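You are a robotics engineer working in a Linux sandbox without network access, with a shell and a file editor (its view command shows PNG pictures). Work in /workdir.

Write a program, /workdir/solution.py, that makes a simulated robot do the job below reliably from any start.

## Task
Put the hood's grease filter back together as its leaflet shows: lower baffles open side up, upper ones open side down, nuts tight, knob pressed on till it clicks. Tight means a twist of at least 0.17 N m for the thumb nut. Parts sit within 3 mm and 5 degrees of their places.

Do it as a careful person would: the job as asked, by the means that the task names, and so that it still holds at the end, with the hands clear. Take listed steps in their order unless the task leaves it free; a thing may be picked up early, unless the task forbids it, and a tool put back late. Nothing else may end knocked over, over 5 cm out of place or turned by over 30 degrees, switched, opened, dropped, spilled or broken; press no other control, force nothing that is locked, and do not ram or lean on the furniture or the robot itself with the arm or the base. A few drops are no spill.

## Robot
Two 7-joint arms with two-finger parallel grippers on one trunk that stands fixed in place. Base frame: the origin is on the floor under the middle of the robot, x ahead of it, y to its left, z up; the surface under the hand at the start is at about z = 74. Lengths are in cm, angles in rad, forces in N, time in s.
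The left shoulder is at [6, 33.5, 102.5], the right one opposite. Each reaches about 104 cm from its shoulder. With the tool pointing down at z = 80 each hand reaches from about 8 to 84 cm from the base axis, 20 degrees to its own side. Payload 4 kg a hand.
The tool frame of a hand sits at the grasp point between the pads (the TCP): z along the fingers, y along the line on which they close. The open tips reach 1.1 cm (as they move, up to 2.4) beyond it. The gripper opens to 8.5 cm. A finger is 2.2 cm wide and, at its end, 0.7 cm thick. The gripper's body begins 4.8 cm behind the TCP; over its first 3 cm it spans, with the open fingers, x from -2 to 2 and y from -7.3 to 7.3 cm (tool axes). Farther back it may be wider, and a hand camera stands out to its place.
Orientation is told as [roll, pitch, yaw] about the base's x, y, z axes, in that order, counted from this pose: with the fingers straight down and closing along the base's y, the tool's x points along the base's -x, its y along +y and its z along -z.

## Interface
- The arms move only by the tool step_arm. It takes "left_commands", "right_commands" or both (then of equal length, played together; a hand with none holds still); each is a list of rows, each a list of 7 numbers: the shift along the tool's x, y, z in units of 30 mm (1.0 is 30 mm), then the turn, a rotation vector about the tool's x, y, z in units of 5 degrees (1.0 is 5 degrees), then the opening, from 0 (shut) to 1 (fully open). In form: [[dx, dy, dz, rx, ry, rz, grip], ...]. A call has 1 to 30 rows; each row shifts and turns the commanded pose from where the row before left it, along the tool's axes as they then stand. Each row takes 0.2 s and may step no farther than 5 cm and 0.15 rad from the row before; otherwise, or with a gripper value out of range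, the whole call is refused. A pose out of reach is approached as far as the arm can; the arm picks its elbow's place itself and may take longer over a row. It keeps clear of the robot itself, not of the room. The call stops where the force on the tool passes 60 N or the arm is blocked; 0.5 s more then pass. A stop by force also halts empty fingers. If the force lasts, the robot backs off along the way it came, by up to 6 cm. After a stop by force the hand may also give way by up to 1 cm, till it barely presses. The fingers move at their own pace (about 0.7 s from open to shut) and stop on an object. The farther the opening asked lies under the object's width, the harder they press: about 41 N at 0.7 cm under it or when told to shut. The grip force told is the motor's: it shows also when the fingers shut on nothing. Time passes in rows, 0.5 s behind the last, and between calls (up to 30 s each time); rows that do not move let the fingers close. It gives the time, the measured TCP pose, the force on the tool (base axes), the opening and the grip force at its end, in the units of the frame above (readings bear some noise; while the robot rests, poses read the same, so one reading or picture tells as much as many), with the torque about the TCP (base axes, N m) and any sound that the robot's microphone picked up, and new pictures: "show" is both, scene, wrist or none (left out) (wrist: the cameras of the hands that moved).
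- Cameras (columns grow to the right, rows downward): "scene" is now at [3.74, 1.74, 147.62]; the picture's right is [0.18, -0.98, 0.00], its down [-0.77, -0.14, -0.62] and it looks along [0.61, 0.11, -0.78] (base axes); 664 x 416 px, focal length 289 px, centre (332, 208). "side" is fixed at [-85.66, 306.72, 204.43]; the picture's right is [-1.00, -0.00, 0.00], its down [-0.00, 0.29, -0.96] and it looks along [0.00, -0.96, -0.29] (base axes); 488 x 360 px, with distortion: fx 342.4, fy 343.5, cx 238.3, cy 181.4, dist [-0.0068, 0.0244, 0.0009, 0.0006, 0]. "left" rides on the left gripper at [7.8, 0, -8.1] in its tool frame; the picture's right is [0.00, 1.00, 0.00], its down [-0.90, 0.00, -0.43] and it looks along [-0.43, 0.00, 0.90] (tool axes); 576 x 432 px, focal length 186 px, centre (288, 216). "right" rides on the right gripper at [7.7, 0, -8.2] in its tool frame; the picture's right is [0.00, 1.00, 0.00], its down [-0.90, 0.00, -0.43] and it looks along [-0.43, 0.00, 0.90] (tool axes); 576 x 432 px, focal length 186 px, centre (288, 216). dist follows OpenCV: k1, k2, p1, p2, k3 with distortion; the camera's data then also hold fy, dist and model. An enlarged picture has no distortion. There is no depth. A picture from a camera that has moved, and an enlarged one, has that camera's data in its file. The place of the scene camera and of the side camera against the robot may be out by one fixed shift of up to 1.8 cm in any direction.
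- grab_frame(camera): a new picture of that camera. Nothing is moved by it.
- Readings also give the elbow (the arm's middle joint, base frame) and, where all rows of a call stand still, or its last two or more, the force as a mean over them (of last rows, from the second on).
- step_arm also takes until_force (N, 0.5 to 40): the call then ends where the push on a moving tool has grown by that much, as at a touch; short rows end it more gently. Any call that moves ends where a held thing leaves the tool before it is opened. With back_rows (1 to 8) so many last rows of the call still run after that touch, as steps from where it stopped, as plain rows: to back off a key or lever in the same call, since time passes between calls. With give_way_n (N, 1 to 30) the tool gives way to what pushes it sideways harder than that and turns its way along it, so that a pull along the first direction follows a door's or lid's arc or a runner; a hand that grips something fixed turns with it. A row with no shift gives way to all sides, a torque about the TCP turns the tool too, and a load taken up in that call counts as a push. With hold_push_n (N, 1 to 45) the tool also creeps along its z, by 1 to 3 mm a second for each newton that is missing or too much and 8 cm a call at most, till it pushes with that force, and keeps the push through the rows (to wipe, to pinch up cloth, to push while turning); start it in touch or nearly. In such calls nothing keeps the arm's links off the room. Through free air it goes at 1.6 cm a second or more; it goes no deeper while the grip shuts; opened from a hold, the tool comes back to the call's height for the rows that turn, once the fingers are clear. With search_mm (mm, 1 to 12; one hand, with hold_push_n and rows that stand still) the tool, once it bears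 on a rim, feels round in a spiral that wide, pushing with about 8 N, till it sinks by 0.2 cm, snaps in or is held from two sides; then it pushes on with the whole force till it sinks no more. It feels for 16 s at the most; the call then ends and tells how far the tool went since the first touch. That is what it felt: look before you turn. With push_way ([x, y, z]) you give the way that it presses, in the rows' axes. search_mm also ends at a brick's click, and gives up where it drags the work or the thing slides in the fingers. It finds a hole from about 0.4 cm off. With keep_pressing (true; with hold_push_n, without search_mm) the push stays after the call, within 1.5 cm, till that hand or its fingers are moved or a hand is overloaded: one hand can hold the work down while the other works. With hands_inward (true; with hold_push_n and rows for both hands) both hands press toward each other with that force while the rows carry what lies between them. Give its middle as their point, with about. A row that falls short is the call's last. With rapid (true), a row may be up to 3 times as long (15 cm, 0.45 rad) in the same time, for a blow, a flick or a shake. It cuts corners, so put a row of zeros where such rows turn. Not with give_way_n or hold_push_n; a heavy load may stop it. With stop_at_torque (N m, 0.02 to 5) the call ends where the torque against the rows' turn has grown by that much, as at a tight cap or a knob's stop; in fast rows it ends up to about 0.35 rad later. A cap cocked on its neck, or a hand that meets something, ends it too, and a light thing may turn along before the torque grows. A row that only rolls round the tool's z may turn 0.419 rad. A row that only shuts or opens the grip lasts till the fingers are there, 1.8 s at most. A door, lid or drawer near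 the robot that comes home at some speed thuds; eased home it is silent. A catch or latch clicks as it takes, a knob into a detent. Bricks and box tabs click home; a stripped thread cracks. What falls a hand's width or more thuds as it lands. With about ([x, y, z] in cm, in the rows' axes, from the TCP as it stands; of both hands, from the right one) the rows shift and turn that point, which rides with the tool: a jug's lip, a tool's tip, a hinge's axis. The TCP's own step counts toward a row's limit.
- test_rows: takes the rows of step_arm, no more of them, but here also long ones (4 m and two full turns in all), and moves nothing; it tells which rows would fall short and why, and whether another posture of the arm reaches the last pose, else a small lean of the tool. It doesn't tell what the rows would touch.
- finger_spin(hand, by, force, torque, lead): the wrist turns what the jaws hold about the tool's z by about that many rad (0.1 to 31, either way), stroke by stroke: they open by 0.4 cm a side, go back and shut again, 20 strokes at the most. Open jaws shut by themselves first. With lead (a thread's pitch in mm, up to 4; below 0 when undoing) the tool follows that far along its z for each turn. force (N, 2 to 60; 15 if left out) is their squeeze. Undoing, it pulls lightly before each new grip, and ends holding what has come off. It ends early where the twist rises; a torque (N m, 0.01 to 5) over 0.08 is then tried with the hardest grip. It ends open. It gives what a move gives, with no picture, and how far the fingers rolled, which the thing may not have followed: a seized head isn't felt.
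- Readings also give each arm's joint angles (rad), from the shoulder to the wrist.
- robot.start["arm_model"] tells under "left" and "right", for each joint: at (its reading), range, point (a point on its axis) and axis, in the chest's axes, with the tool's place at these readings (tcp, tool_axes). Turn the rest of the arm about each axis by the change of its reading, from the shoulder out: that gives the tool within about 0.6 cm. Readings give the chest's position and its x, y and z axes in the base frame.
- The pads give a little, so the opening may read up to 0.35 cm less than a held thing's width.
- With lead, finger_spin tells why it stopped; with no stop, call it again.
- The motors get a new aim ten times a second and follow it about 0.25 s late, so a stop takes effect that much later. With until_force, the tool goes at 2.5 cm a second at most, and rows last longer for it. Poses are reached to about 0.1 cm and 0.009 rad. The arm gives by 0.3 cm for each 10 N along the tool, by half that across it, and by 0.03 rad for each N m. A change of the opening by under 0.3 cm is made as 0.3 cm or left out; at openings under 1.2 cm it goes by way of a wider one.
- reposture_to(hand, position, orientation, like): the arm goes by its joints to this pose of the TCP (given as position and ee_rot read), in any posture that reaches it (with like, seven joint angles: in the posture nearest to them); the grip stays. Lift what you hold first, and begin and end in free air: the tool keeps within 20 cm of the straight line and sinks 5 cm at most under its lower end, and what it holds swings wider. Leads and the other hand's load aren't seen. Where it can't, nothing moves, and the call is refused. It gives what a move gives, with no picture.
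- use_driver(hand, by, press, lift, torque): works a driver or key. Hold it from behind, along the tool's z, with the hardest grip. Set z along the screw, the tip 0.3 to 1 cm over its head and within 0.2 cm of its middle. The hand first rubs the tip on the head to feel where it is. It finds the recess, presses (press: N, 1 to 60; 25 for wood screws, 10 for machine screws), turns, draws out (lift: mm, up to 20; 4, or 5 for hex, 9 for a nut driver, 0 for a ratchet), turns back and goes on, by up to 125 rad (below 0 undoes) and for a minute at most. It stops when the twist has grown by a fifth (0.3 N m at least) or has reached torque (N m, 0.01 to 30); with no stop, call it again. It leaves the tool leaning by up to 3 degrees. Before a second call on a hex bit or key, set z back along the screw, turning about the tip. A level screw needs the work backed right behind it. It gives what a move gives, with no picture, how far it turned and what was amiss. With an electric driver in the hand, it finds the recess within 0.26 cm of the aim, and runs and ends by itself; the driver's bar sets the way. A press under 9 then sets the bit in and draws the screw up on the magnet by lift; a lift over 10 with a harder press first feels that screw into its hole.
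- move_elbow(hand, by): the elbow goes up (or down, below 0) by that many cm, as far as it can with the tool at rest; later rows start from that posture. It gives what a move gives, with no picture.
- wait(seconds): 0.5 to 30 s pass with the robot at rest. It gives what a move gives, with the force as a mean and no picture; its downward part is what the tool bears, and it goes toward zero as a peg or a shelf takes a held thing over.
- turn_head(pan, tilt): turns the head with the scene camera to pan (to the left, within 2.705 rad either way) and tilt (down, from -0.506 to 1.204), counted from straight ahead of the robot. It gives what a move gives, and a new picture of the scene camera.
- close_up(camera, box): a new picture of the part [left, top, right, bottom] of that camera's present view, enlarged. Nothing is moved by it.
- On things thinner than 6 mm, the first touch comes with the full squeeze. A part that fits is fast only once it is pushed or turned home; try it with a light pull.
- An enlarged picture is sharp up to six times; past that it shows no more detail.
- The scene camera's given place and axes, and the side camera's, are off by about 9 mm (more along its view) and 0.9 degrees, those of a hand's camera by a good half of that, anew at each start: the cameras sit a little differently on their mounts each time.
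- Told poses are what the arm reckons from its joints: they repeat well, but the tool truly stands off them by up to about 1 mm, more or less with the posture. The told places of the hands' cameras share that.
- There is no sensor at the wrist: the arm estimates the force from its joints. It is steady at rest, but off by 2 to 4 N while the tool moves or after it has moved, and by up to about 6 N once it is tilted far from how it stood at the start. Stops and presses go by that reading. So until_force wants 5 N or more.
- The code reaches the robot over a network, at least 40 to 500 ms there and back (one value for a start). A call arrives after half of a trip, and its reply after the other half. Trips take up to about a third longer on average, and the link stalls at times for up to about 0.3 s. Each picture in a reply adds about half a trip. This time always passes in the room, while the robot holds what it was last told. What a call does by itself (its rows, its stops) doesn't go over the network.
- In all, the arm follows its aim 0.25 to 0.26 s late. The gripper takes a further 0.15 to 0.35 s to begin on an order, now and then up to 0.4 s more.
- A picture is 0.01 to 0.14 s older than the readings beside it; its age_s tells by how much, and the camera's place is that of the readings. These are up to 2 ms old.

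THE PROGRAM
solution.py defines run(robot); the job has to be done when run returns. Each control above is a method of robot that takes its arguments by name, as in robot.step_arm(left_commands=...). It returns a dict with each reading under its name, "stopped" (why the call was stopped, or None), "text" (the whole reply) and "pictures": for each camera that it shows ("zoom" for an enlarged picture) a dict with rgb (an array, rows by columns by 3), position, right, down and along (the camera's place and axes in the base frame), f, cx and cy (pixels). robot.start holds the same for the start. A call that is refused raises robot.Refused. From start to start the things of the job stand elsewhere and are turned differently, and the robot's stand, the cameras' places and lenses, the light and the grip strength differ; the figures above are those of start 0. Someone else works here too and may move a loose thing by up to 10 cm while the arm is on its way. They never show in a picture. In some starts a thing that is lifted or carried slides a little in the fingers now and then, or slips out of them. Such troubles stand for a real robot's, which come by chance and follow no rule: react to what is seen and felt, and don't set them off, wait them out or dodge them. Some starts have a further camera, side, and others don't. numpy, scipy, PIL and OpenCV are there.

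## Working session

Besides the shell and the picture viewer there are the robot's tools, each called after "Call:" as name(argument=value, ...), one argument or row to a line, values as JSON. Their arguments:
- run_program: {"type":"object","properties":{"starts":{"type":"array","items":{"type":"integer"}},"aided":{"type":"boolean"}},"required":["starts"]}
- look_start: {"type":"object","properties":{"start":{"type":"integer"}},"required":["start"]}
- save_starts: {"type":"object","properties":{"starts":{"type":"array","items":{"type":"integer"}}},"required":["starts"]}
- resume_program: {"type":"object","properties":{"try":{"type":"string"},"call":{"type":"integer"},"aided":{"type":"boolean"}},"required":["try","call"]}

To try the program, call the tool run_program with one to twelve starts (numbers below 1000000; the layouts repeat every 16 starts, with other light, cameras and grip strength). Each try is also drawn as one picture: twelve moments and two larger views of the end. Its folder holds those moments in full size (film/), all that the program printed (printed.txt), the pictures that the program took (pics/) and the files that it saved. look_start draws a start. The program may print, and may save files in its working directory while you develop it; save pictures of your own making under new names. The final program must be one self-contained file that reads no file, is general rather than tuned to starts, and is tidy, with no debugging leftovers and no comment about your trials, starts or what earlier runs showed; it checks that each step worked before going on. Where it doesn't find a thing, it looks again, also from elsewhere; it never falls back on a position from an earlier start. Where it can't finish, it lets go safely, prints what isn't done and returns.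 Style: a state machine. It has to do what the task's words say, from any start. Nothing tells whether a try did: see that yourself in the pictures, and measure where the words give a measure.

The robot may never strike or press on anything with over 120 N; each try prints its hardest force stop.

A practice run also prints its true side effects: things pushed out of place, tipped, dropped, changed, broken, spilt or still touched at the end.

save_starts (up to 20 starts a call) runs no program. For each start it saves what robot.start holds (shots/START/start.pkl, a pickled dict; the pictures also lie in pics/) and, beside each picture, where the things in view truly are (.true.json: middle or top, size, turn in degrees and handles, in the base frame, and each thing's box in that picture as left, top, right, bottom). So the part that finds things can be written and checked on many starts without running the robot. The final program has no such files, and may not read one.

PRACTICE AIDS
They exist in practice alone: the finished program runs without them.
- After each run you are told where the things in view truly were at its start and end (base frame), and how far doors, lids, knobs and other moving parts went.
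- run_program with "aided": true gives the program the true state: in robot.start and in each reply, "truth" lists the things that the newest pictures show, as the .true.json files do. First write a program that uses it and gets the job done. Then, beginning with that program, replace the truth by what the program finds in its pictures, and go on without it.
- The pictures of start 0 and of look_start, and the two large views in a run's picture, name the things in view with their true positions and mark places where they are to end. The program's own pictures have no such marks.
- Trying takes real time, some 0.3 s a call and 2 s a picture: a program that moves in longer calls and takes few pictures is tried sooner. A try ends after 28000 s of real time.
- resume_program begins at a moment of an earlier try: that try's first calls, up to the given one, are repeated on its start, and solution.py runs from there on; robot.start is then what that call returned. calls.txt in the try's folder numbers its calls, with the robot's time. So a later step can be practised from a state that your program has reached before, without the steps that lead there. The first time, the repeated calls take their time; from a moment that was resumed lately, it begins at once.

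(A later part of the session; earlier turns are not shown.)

View /workdir/pics/scenes0.png

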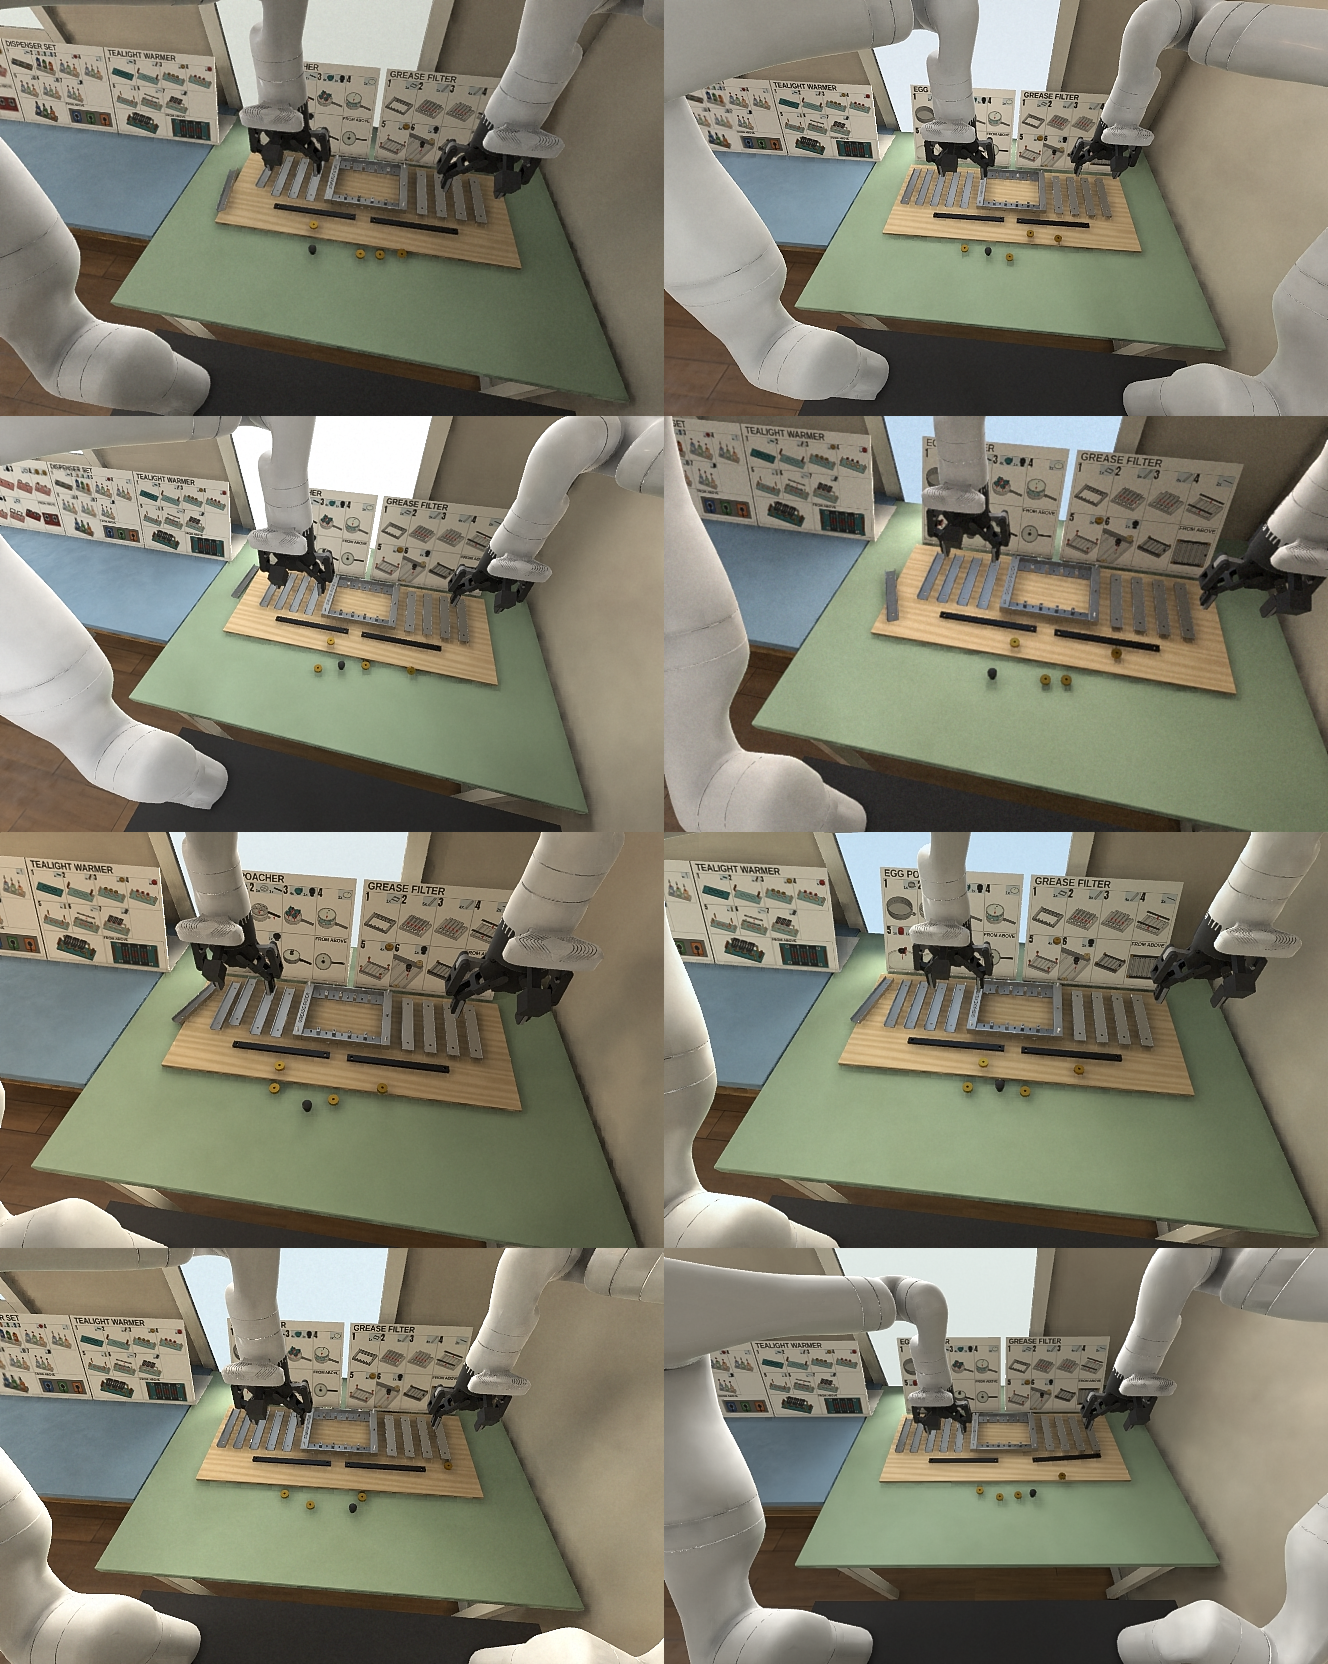

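View /workdir/pics/scenes1.png

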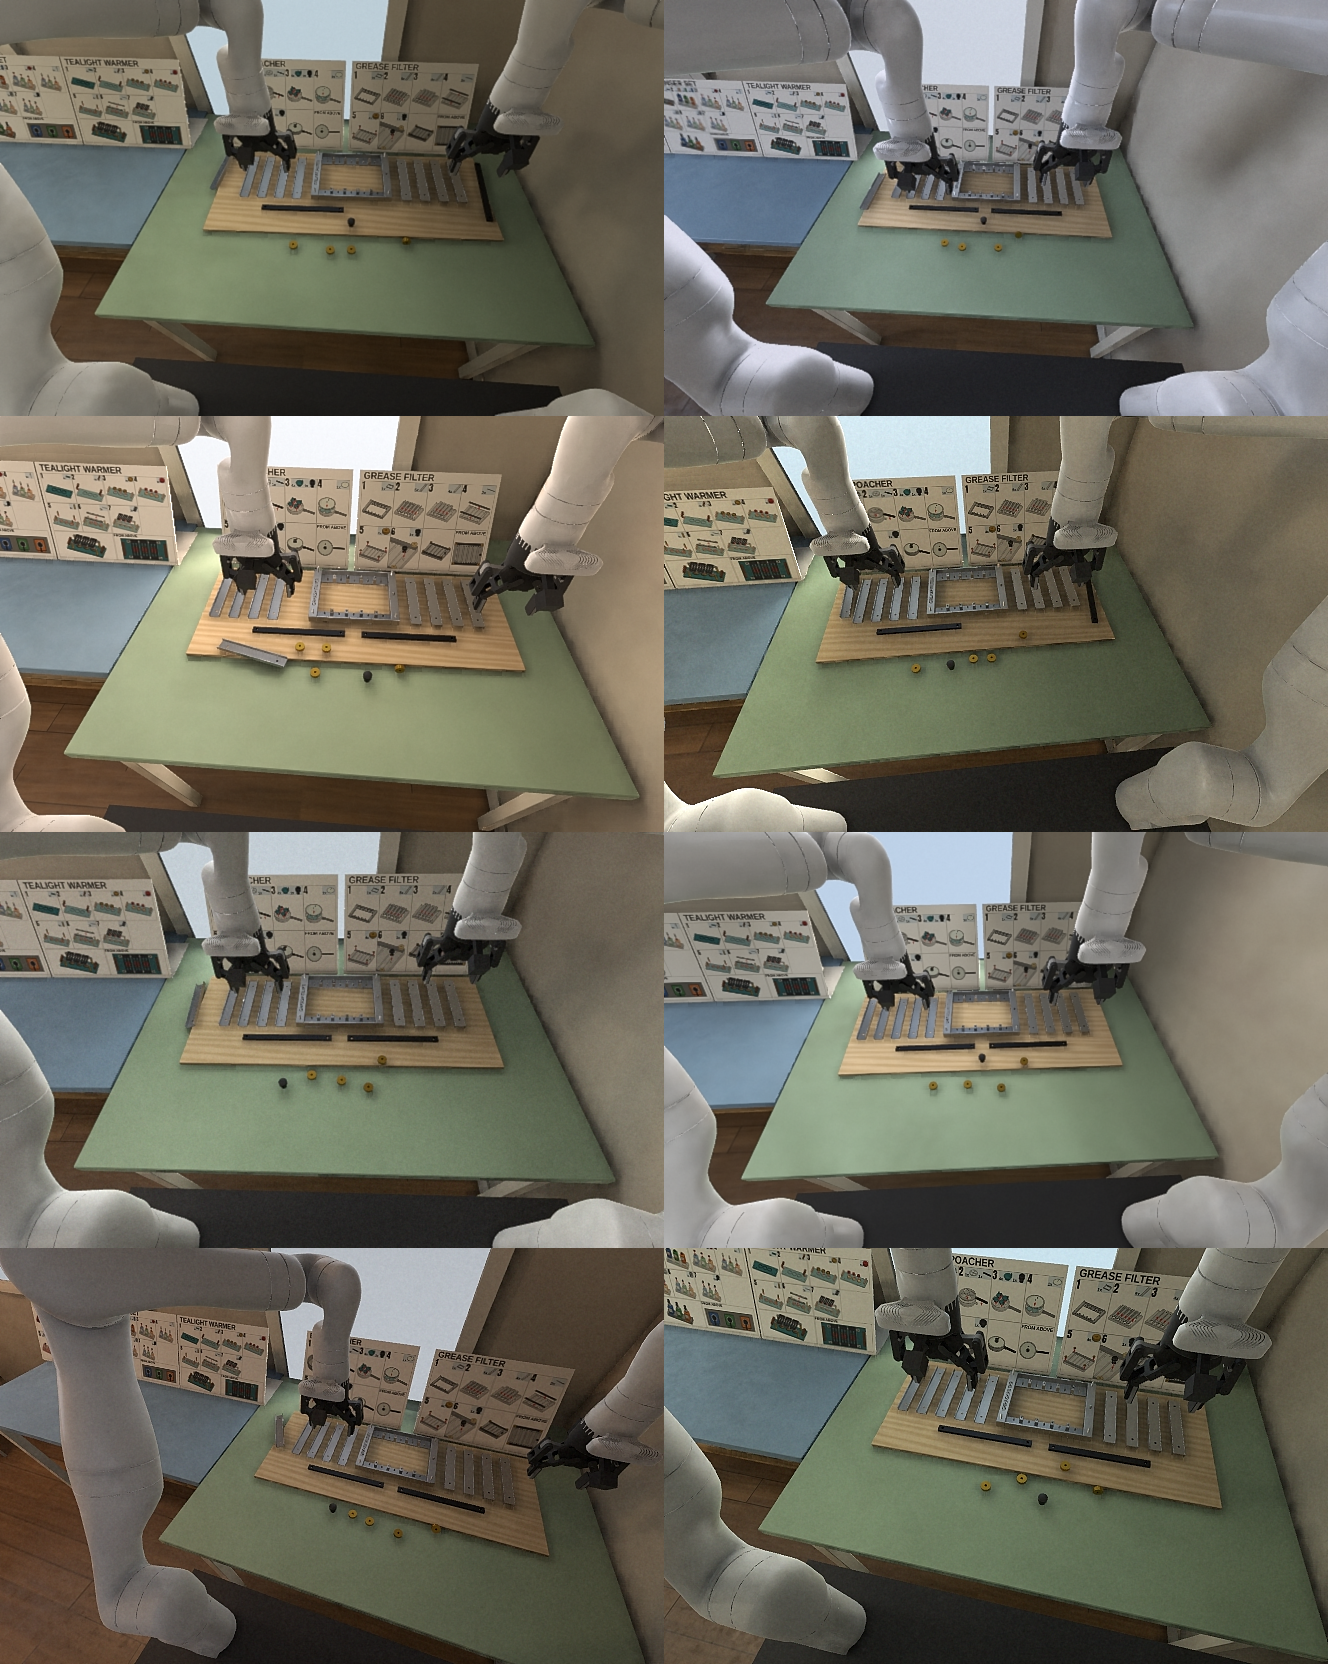

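```bash
cd /workdir && cat > solution.py <<'E'
import numpy as np
from PIL import Image
def run(robot):
    print(robot.start.keys())
    print(robot.start.get('truth'))
    r=robot.close_up(camera='scene',box=[400,40,590,190])
    print(r['text'])
    r=robot.close_up(camera='scene',box=[400,45,495,115])
    r=robot.close_up(camera='scene',box=[490,50,585,125])
    r=robot.close_up(camera='scene',box=[395,100,490,170])
    r=robot.close_up(camera='scene',box=[480,105,575,180])
    r=robot.close_up(camera='scene',box=[330,130,450,220])
    r=robot.close_up(camera='scene',box=[315,205,425,285])
    print({k:(v if k!='rgb' else v.shape) for k,v in r['pictures']['zoom'].items()})
E
```

```text
(no output)
```

Call:
run_program(
  starts=[3],
  aided=true,
)

```text
start 3: the program ran to its end; ended at 1 s after 7 calls; force stops 0; side effects: none; picture: runs/002_start3/film.png
truly, at the start (base frame, cm): filter frame middle [70.5, 1.5, 77.2], turned -90.0 degrees; baffle middle [70.0, 19.0, 75.8], turned -90.0 degrees; baffle middle [70.0, 24.6, 75.8], turned -90.0 degrees; baffle middle [70.0, 30.2, 75.8], turned -90.0 degrees; baffle middle [70.0, 35.8, 75.8], turned -90.0 degrees; baffle middle [60.6, 44.7, 75.8], turned 114.0 degrees; baffle middle [70.0, -16.0, 75.8], turned 90.0 degrees; baffle middle [70.0, -21.8, 75.8], turned 90.0 degrees; baffle middle [70.0, -27.6, 75.8], turned 90.0 degrees; baffle middle [70.0, -33.4, 75.8], turned 90.0 degrees; clamp bar middle [56.2, 16.5, 75.6], turned -90.0 degrees; clamp bar middle [56.2, -13.5, 75.6], turned -90.0 degrees; thumb nut middle [50.8, 8.5, 75.9], turned -90.0 degrees; thumb nut middle [43.6, -4.8, 74.7], turned -29.0 degrees; thumb nut middle [42.8, -0.1, 74.7], turned 74.0 degrees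; thumb nut middle [52.4, -15.9, 75.9], turned 78.0 degrees
truly, at the end (base frame, cm): filter frame middle [70.5, 1.5, 77.2], turned -90.0 degrees; baffle middle [70.0, 19.0, 75.8], turned -90.0 degrees; baffle middle [70.0, 24.6, 75.8], turned -90.0 degrees; baffle middle [70.0, 30.2, 75.8], turned -90.0 degrees; baffle middle [70.0, 35.8, 75.8], turned -90.0 degrees; baffle middle [60.6, 44.7, 75.8], turned 114.0 degrees; baffle middle [70.0, -16.0, 75.8], turned 90.0 degrees; baffle middle [70.0, -21.8, 75.8], turned 90.0 degrees; baffle middle [70.0, -27.6, 75.8], turned 90.0 degrees; baffle middle [70.0, -33.4, 75.8], turned 90.0 degrees; clamp bar middle [56.2, 16.5, 75.6], turned -90.0 degrees; clamp bar middle [56.2, -13.5, 75.6], turned -90.0 degrees; thumb nut middle [50.8, 8.5, 75.9], turned -90.0 degrees; thumb nut middle [43.6, -4.8, 74.7], turned -29.0 degrees; thumb nut middle [42.8, -0.1, 74.7], turned 74.0 degrees; thumb nut middle [52.4, -15.9, 75.9], turned 78.0 degrees
les', 'right_elbow', 'chest position', 'chest axes', 'head pan, tilt', 'truth', 'pictures', 'arm_model'])
[{'name': 'filter frame', 'centre': [70.5, 1.5, 77.2], 'size': [25.6, 20.2, 4.0], 'yaw': -90.0, 'tilt': 0, 'foot_top_z': [75.2, 79.2]}, {'name': 'baffle', 'centre': [70.0, 19.0, 75.8], 'size': [3.0, 19.0, 1.2], 'yaw': -90.0, 'tilt': 0, 'foot_top_z': [75.2, 76.4]}, {'name': 'baffle', 'centre': [70.0, 24.6, 75.8], 'size': [3.0, 19.0, 1.2], 'yaw': -90.0, 'tilt': 0, 'foot_top_z': [75.2, 76.4]}, {'name': 'baffle', 'centre': [70.0, 30.2, 75.8], 'size': [3.0, 19.0, 1.2], 'yaw': -90.0, 'tilt': 0, 'foot_top_z': [75.2, 76.4]}, {'name': 'baffle', 'centre': [70.0, 35.8, 75.8], 'size': [3.0, 19.0, 1.2], 'yaw': -90.0, 'tilt': 0, 'foot_top_z': [75.2, 76.4]}, {'name': 'baffle', 'centre': [60.6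, 44.7, 75.8], 'size': [3.0, 19.0, 1.2], 'yaw': 114.0, 'tilt': 0, 'foot_top_z': [75.2, 76.4]}, {'name': 'baffle', 'centre': [70.0, -16.0, 75.8], 'size': [3.0, 19.0, 1.2], 'yaw': 90.0, 'tilt': 180, 'foot_top_z': [75.2, 76.4]}, {'name': 'baffle', 'centre': [70.0, -21.8, 75.8], 'size': [3.0, 19.0, 1.2], 'yaw': 90.0, 'tilt': 180, 'foot_top_z': [75.2, 76.4]}, {'name': 'baffle', 'centre': [70.0, -27.6, 75.8], 'size': [3.0, 19.0, 1.2], 'yaw': 90.0, 'tilt': 180, 'foot_top_z': [75.2, 76.4]}, {'name': 'baffle', 'centre': [70.0, -33.4, 75.8], 'size': [3.0, 19.0, 1.2], 'yaw': 90.0, 'tilt': 180, 'foot_top_z': [75.2, 76.4]}, {'name': 'clamp bar', 'centre': [56.2, 16.5, 75.6], 'size': [25.6, 1.8, 0.9], 'yaw': -90.0, 'tilt': 0, 'foot_top_z': [75.2, 76.1]}, {'name': 'clamp bar', 'centre': [56.2, -13.5, 75.6], 'size': [25.6, 1.8, 0.9], 'yaw': -90.0, 'tilt': 0, 'foot_top_z': [75.2, 76.1]}, {'name': 'thumb nut', 'centre': [50.8, 8.5, 75.9], 'size': [2.5, 2.5, 1.4], 'yaw': -90.0, 'tilt': 0, 'foot_top_z': [75.2, 76.6]}, {'name': 'thumb nut', 'centre': [43.6, -4.8, 74.7], 'size': [2.5, 2.5, 1.4], 'yaw': -29.0, 'tilt': 0, 'foot_top_z': [74.0, 75.4]}, {'name': 'thumb nut', 'centre': [42.8, -0.1, 74.7], 'size': [2.5, 2.5, 1.4], 'yaw': 74.0, 'tilt': 0, 'foot_top_z': [74.0, 75.4]}, {'name': 'thumb nut', 'centre': [52.4, -15.9, 75.9], 'size': [2.5, 2.5, 1.4], 'yaw': 78.0, 'tilt': 0, 'foot_top_z': [75.2, 76.6]}]
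2.77 times; it has an f, cx and cy of its own
{'position': array([  3.38,   1.97, 147.25]), 'right': array([ 0.2145, -0.9767,  0.    ]), 'down': array([-0.7856, -0.1725, -0.5942]), 'along': array([ 0.5804,  0.1275, -0.8043]), 'f': 1782.6, 'cx': 134.4, 'cy': 15.6, 'age_s': 0.023, 'rgb': (416, 664, 3)}
```

```bash
cd /workdir && ls -R runs/002_start3; cat runs/002_start3/calls.txt; cat runs/002_start3/printed.txt | tail -8 | cut -c1-500; python3 -c "
from PIL import Image
import glob
fs=sorted(glob.glob('runs/002_start3/pics/*zoom*.png'))
print(fs)
W=Image.new('RGB',(664*2,416*2))
for i,f in enumerate(fs[1:5]):
    W.paste(Image.open(f),((i%2)*664,(i//2)*416))
W.resize((1992,1248),Image.LANCZOS).save('pics/leaf.png')
"
```

```text
runs/002_start3:
calls.txt
film
film.png
pics
printed.txt
solution.py

runs/002_start3/film:
00_0s.png
01_0s.png
02_0s.png
03_0s.png
04_0s.png
05_0s.png
06_1s.png
07_1s.png
08_1s.png
09_1s.png
10_1s.png
11_1s.png

runs/002_start3/pics:
000_left.json
000_left.png
000_right.json
000_right.png
000_scene.json
000_scene.png
000_side.json
000_side.png
001_zoom.json
001_zoom.png
002_zoom.json
002_zoom.png
003_zoom.json
003_zoom.png
004_zoom.json
004_zoom.png
005_zoom.json
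005_zoom.png
006_zoom.json
006_zoom.png
007_zoom.json
007_zoom.png
1 0.1 s close_up
2 0.3 s close_up
3 0.6 s close_up
4 0.8 s close_up
5 0.9 s close_up
6 1.1 s close_up
7 1.3 s close_up
dict_keys(['stopped', 'text', 'clock', 'left_position', 'left_ee_rot', 'left_contact_force', 'left_wrist_torque', 'left_gripper_width', 'left_grip_force', 'left_joint angles', 'left_elbow', 'right_position', 'right_ee_rot', 'right_contact_force', 'right_wrist_torque', 'right_gripper_width', 'right_grip_force', 'right_joint angles', 'right_elbow', 'chest position', 'chest axes', 'head pan, tilt', 'truth', 'pictures', 'arm_model'])
[{'name': 'filter frame', 'centre': [70.5, 1.5, 77.2], 'size': [25.6, 20.2, 4.0], 'yaw': -90.0, 'tilt': 0, 'foot_top_z': [75.2, 79.2]}, {'name': 'baffle', 'centre': [70.0, 19.0, 75.8], 'size': [3.0, 19.0, 1.2], 'yaw': -90.0, 'tilt': 0, 'foot_top_z': [75.2, 76.4]}, {'name': 'baffle', 'centre': [70.0, 24.6, 75.8], 'size': [3.0, 19.0, 1.2], 'yaw': -90.0, 'tilt': 0, 'foot_top_z': [75.2, 76.4]}, {'name': 'baffle', 'centre': [70.0, 30.2, 75.8], 'size': [3.0, 19.0, 1.2], 'yaw': -90.0, 'tilt': 0, 'foot_
2.77 times; it has an f, cx and cy of its own
{'position': array([  3.38,   1.97, 147.25]), 'right': array([ 0.2145, -0.9767,  0.    ]), 'down': array([-0.7856, -0.1725, -0.5942]), 'along': array([ 0.5804,  0.1275, -0.8043]), 'f': 1782.6, 'cx': 134.4, 'cy': 15.6, 'age_s': 0.023, 'rgb': (416, 664, 3)}
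['runs/002_start3/pics/001_zoom.png', 'runs/002_start3/pics/002_zoom.png', 'runs/002_start3/pics/003_zoom.png', 'runs/002_start3/pics/004_zoom.png', 'runs/002_start3/pics/005_zoom.png', 'runs/002_start3/pics/006_zoom.png', 'runs/002_start3/pics/007_zoom.png']
```

View /workdir/pics/leaf.png

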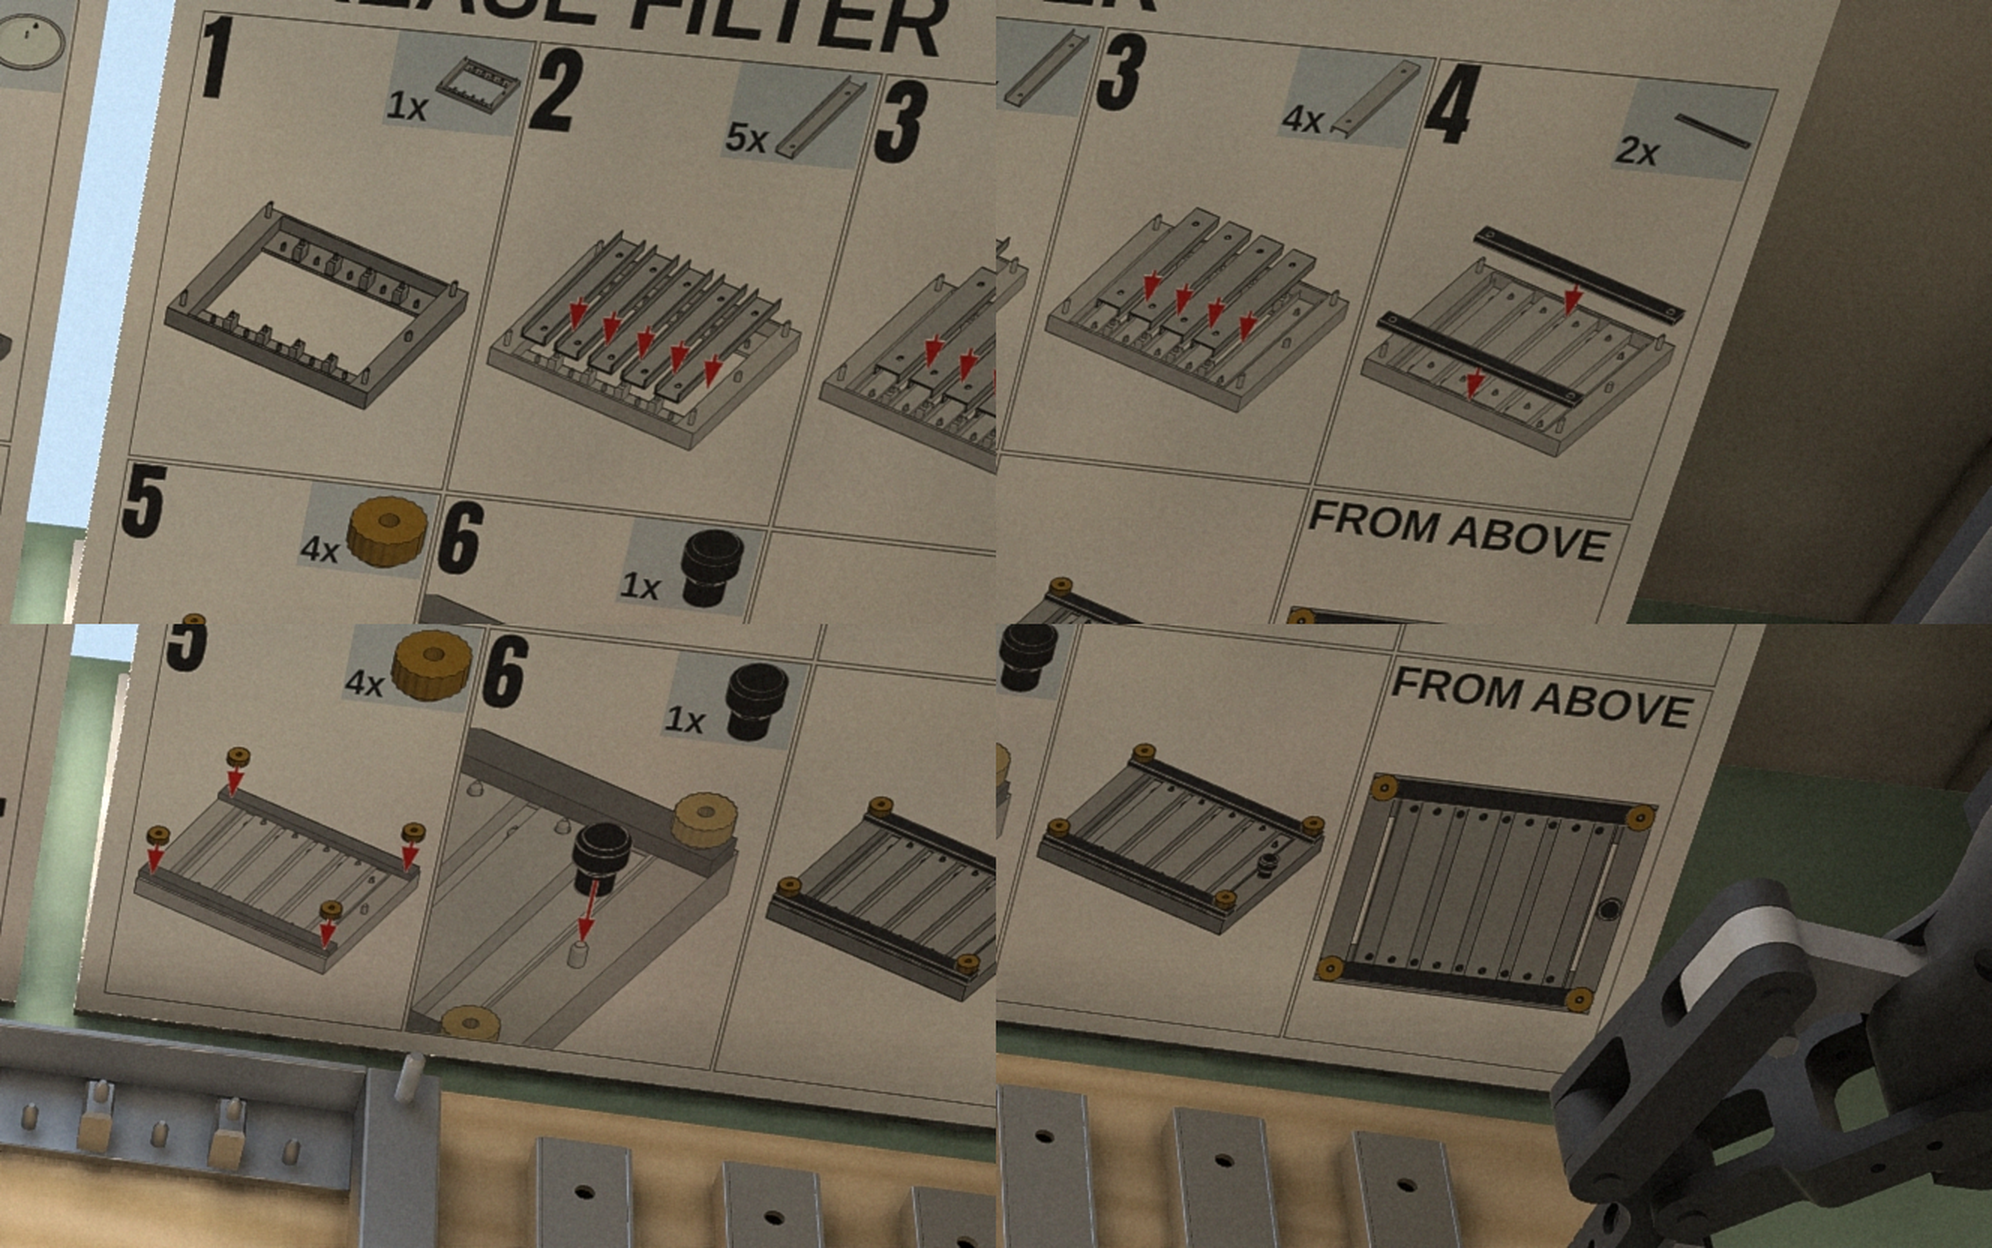

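View /workdir/runs/002_start3/film.png

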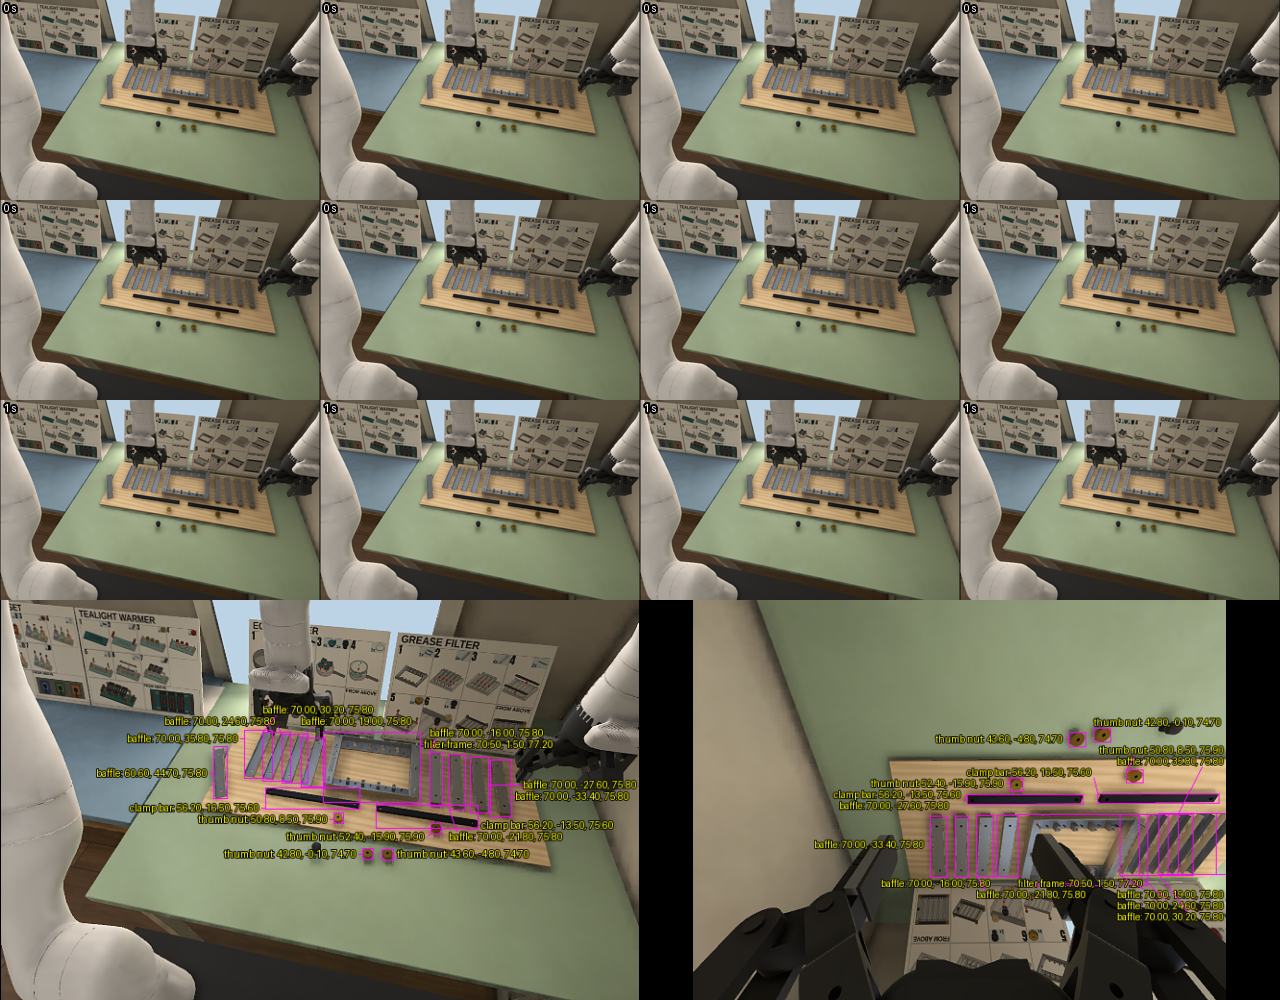

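```bash
mkdir -p /workdir/dev && cd /workdir && cat > dev/base0.py <<'E'
import numpy as np, pickle
from scipy.spatial.transform import Rotation as Rot
R0=np.diag([-1.,1,-1])
def rpy(r=0,p=0,y=0): return Rot.from_euler('xyz',[r,p,y]).as_matrix()@R0
def pose(rep,h): return np.array(rep[h+'_position']),rpy(*rep[h+'_ee_rot'])
def rows_to(p,R,p1,R1,g,step=4.0,turn=0.12,n=None):
    w=Rot.from_matrix(R.T@R1).as_rotvec()
    if n is None: n=int(max(1,np.ceil(np.linalg.norm(p1-p)/step),np.ceil(np.linalg.norm(w)/turn)))
    out=[]
    for i in range(n):
        Ri=R@Rot.from_rotvec(w*i/n).as_matrix()
        out.append([*map(float,Ri.T@(p1-p)/n/3),*map(float,np.degrees(w/n)/5),float(g)])
    return out
class Bot:
    def __init__(s,robot):
        s.r=robot; s.last=robot.start; s.g={'left':1.,'right':1.}; s.log=[]
    def go(s,h,p,R,g=None,**k):
        if g is not None: s.g[h]=g
        p0,Rr=pose(s.last,h)
        kk={a:k.pop(a) for a in ('step','turn','n') if a in k}
        rows=rows_to(p0,Rr,np.array(p,float),R,s.g[h],**kk)
        for i in range(0,len(rows),30):
            s.last=s.r.step_arm(**{h+'_commands':rows[i:i+30]},**k)
            if s.last['stopped']: break
        q,Q=pose(s.last,h)
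        print(h,'go',np.round(p,2),'err',np.round(q-p,2),np.round(Rot.from_matrix(Q@R.T).as_rotvec(),4),'F',s.last[h+'_contact_force'],'w',s.last[h+'_gripper_width'],s.last[h+'_grip_force'],'t',s.last['clock'],s.last['stopped'])
        return s.last
    def snap(s,h,box=None,tag=''):
        r=s.r.grab_frame(camera=h) if box is None else s.r.close_up(camera=h,box=[int(b) for b in box])
        pic=r['pictures'][h if box is None else 'zoom']
        s.log.append(dict(tag=tag,hand=h,box=box,pic=pic,rep={k:v for k,v in r.items() if k!='pictures'},last={k:v for k,v in s.last.items() if k not in('pictures',)}))
        return pic
    def save(s): pickle.dump(s.log,open('log.pkl','wb'))
def proj(pic,P):
    d=np.array(P)-pic['position']; z=d@pic['along']
    return np.array([pic['cx']+pic['f']*(d@pic['right'])/z,pic['cy']+pic['f']*(d@pic['down'])/z])
E
cat dev/base0.py > solution.py; cat >> solution.py <<'E'
def run(robot):
    b=Bot(robot)
    p,R=pose(b.last,'left')
    for tgt in ([70.5,1.5,80],[70.5,9.5,80],[79.7,13.2,80],[76,13.2,80],[74,13.2,80]):
        r=robot.test_rows(left_commands=rows_to(p,R,np.array(tgt),rpy(),1,n=1))
        print(tgt,r['text'], list(r.keys()))
    b.go('right',[45,-35,103],rpy())
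    b.go('left',[66,1.5,95],rpy(0,0,0))
    print(b.last['text'])
    pic=b.snap('left')
    def zoom(P,w=144,tag=''):
        u,v=proj(pic,P); u=np.clip(u,w/2,576-w/2); v=np.clip(v,w*3/8,432-w*3/8)
        b.snap('left',[u-w/2,v-w*3/8,u+w/2,v+w*3/8],tag)
    zoom([70.5,1.5,77],240)
    for P in ([62,10,77],[62,1.5,77],[62,-7,77]): zoom(P,96)
    b.go('left',[66,1.5,90],rpy(0,-0.1,0))
    pic=b.snap('left')
    zoom([70.5,1.5,77],300)
    b.go('left',[68,22,86],rpy(0,0,0))
    pic=b.snap('left')
    zoom([62,21.5,76],144)
    b.go('left',[50,4,82],rpy(0,0,0))
    pic=b.snap('left')
    zoom([50.8,8.5,76],96); zoom([42.8,-0.1,75],96); zoom([56.2,5,76],96); zoom([62,5,77],144)
    b.save()
E
```

```text
(no output)
```

Call:
run_program(
  starts=[3],
)

```text
start 3: the program ran to its end; ended at 13 s after 24 calls; force stops 0; side effects: none; picture: runs/003_start3/film.png
truly, at the start (base frame, cm): filter frame middle [70.5, 1.5, 77.2], turned -90.0 degrees; baffle middle [70.0, 19.0, 75.8], turned -90.0 degrees; baffle middle [70.0, 24.6, 75.8], turned -90.0 degrees; baffle middle [70.0, 30.2, 75.8], turned -90.0 degrees; baffle middle [70.0, 35.8, 75.8], turned -90.0 degrees; baffle middle [60.6, 44.7, 75.8], turned 114.0 degrees; baffle middle [70.0, -16.0, 75.8], turned 90.0 degrees; baffle middle [70.0, -21.8, 75.8], turned 90.0 degrees; baffle middle [70.0, -27.6, 75.8], turned 90.0 degrees; baffle middle [70.0, -33.4, 75.8], turned 90.0 degrees; clamp bar middle [56.2, 16.5, 75.6], turned -90.0 degrees; clamp bar middle [56.2, -13.5, 75.6], turned -90.0 degrees; thumb nut middle [50.8, 8.5, 75.9], turned -90.0 degrees; thumb nut middle [43.6, -4.8, 74.7], turned -29.0 degrees; thumb nut middle [42.8, -0.1, 74.7], turned 74.0 degrees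; thumb nut middle [52.4, -15.9, 75.9], turned 78.0 degrees
truly, at the end (base frame, cm): filter frame middle [70.5, 1.5, 77.2], turned -90.0 degrees; baffle middle [70.0, 19.0, 75.8], turned -90.0 degrees; baffle middle [70.0, 24.6, 75.8], turned -90.0 degrees; baffle middle [70.0, 30.2, 75.8], turned -90.0 degrees; baffle middle [70.0, 35.8, 75.8], turned -90.0 degrees; baffle middle [60.6, 44.7, 75.8], turned 114.0 degrees; baffle middle [70.0, -16.0, 75.8], turned 90.0 degrees; baffle middle [70.0, -21.8, 75.8], turned 90.0 degrees; baffle middle [70.0, -27.6, 75.8], turned 90.0 degrees; baffle middle [70.0, -33.4, 75.8], turned 90.0 degrees; clamp bar middle [56.2, 16.5, 75.6], turned -90.0 degrees; clamp bar middle [56.2, -13.5, 75.6], turned -90.0 degrees; thumb nut middle [50.8, 8.5, 75.9], turned -90.0 degrees; thumb nut middle [43.6, -4.8, 74.7], turned -29.0 degrees; thumb nut middle [42.8, -0.1, 74.7], turned 74.0 degrees; thumb nut middle [52.4, -15.9, 75.9], turned 78.0 degrees
[70.5, 1.5, 80] every row is in reach ['stopped', 'text', 'every row is in reach', 'pictures']
[70.5, 9.5, 80] every row is in reach ['stopped', 'text', 'every row is in reach', 'pictures']
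[79.7, 13.2, 80] left hand would fall short: row 1 (row 1: joint 4 at its end (1 is at the shoulder); short by 4.5 cm and 0.0 rad; no clear posture reaches the last pose from here; it does with the tool turned by [0.0, -0.524, 0.0] rad about the base axes) ['stopped', 'text', 'left hand would fall short', 'pictures']
[76, 13.2, 80] every row is in reach ['stopped', 'text', 'every row is in reach', 'pictures']
[74, 13.2, 80] every row is in reach ['stopped', 'text', 'every row is in reach', 'pictures']
right go [ 45 -35 103] err [0.07 0.7  0.08] [-0.002 -0.003  0.01 ] F [1.5, -0.3, -0.9] w 8.53 0.1 t 2.7 stopped in row 2 (right hand): the arm was blocked (upper arm on something outside); the commanded pose is now the measured one
left go [66.   1.5 95. ] err [-0.1  -0.1   0.08] [0.001 0.002 0.002] F [-0.9, -0.7, -0.8] w 8.53 0.1 t 4.6 None
clock: 4.6
left_position: [65.9, 1.4, 95.08]
left_ee_rot: [0.001, 0.002, 0.002]
left_contact_force: [-0.9, -0.7, -0.8]
left_wrist_torque: [0.1, -0.08, -0.06]
left_gripper_width: 8.53
left_grip_force: 0.1
left_joint angles: [0.384, 1.091, -0.559, 0.426, 0.492, 1.684, 2.534]
left_elbow: [40.69, 19.6, 122.2]
right_position: [45.07, -34.3, 103.08]
right_ee_rot: [-0.002, -0.003, 0.01]
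right_contact_force: [1.4, -0.8, -1.1]
right_wrist_torque: [0.23, 0.18, -0.16]
right_gripper_width: 8.53
right_grip_force: 0.1
right_joint angles: [-0.918, 0.618, -1.471, 1.635, 0.623, 1.457, 2.541]
right_elbow: [19.61, -52.59, 137.1]
left joints allow a turn about the tool's z of: [0.524, -5.76]
chest position: [-0.0, -0.01, 102.48]
chest axes: [[1.0, 0.0, 0.0], [0.0, 1.0, 0.0], [0.0, 0.0, 1.0]]
head pan, tilt: [0.216, 0.934]
stops so far: 1
left go [66.   1.5 90. ] err [-0.01  0.05 -0.03] [-0.004   0.001  -0.0034] F [0.7, -0.6, 0.0] w 8.53 0.0 t 6.9 None
left go [68 22 86] err [ 0.06 -0.01  0.05] [-0.001 -0.003 -0.002] F [0.1, -0.8, -0.7] w 8.53 0.1 t 9.1 None
left go [50  4 82] err [ 0.01  0.08 -0.07] [ 0.007 -0.002  0.002] F [0.2, 0.0, -0.2] w 8.53 0.1 t 11.6 None
```

```bash
cd /workdir && ls runs/003_start3 runs/003_start3/pics | head -60; cat > dev/mont.py <<'E'
import sys
from PIL import Image
def mont(fs,out,cols=2,scale=1.0):
    ims=[Image.open(f).convert('RGB') if isinstance(f,str) else Image.fromarray(f) for f in fs]
    w=max(i.width for i in ims); h=max(i.height for i in ims)
    rows=(len(ims)+cols-1)//cols
    W=Image.new('RGB',(w*cols,h*rows))
    for k,i in enumerate(ims): W.paste(i,((k%cols)*w,(k//cols)*h))
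    if scale!=1: W=W.resize((int(W.width*scale),int(W.height*scale)),Image.LANCZOS)
    W.save(out)
if __name__=='__main__':
    mont(sys.argv[4:],sys.argv[1],int(sys.argv[2]),float(sys.argv[3]))
E
fs=($(ls runs/003_start3/pics/*.png | grep -v 000_)); python3 dev/mont.py pics/a.png 3 1 ${fs[@]:0:9}; python3 dev/mont.py pics/b.png 3 1 ${fs[@]:9:9}
```

```text
runs/003_start3:
calls.txt
film
film.png
log.pkl
pics
printed.txt
solution.py

runs/003_start3/pics:
000_left.json
000_left.png
000_right.json
000_right.png
000_scene.json
000_scene.png
000_side.json
000_side.png
008_left.json
008_left.png
009_zoom.json
009_zoom.png
010_zoom.json
010_zoom.png
012_zoom.json
012_zoom.png
013_zoom.json
013_zoom.png
015_left.json
015_left.png
016_zoom.json
016_zoom.png
018_left.json
018_left.png
019_zoom.json
019_zoom.png
022_left.json
022_left.png
023_zoom.json
023_zoom.png
024_zoom.json
024_zoom.png
025_zoom.json
025_zoom.png
026_zoom.json
026_zoom.png
```

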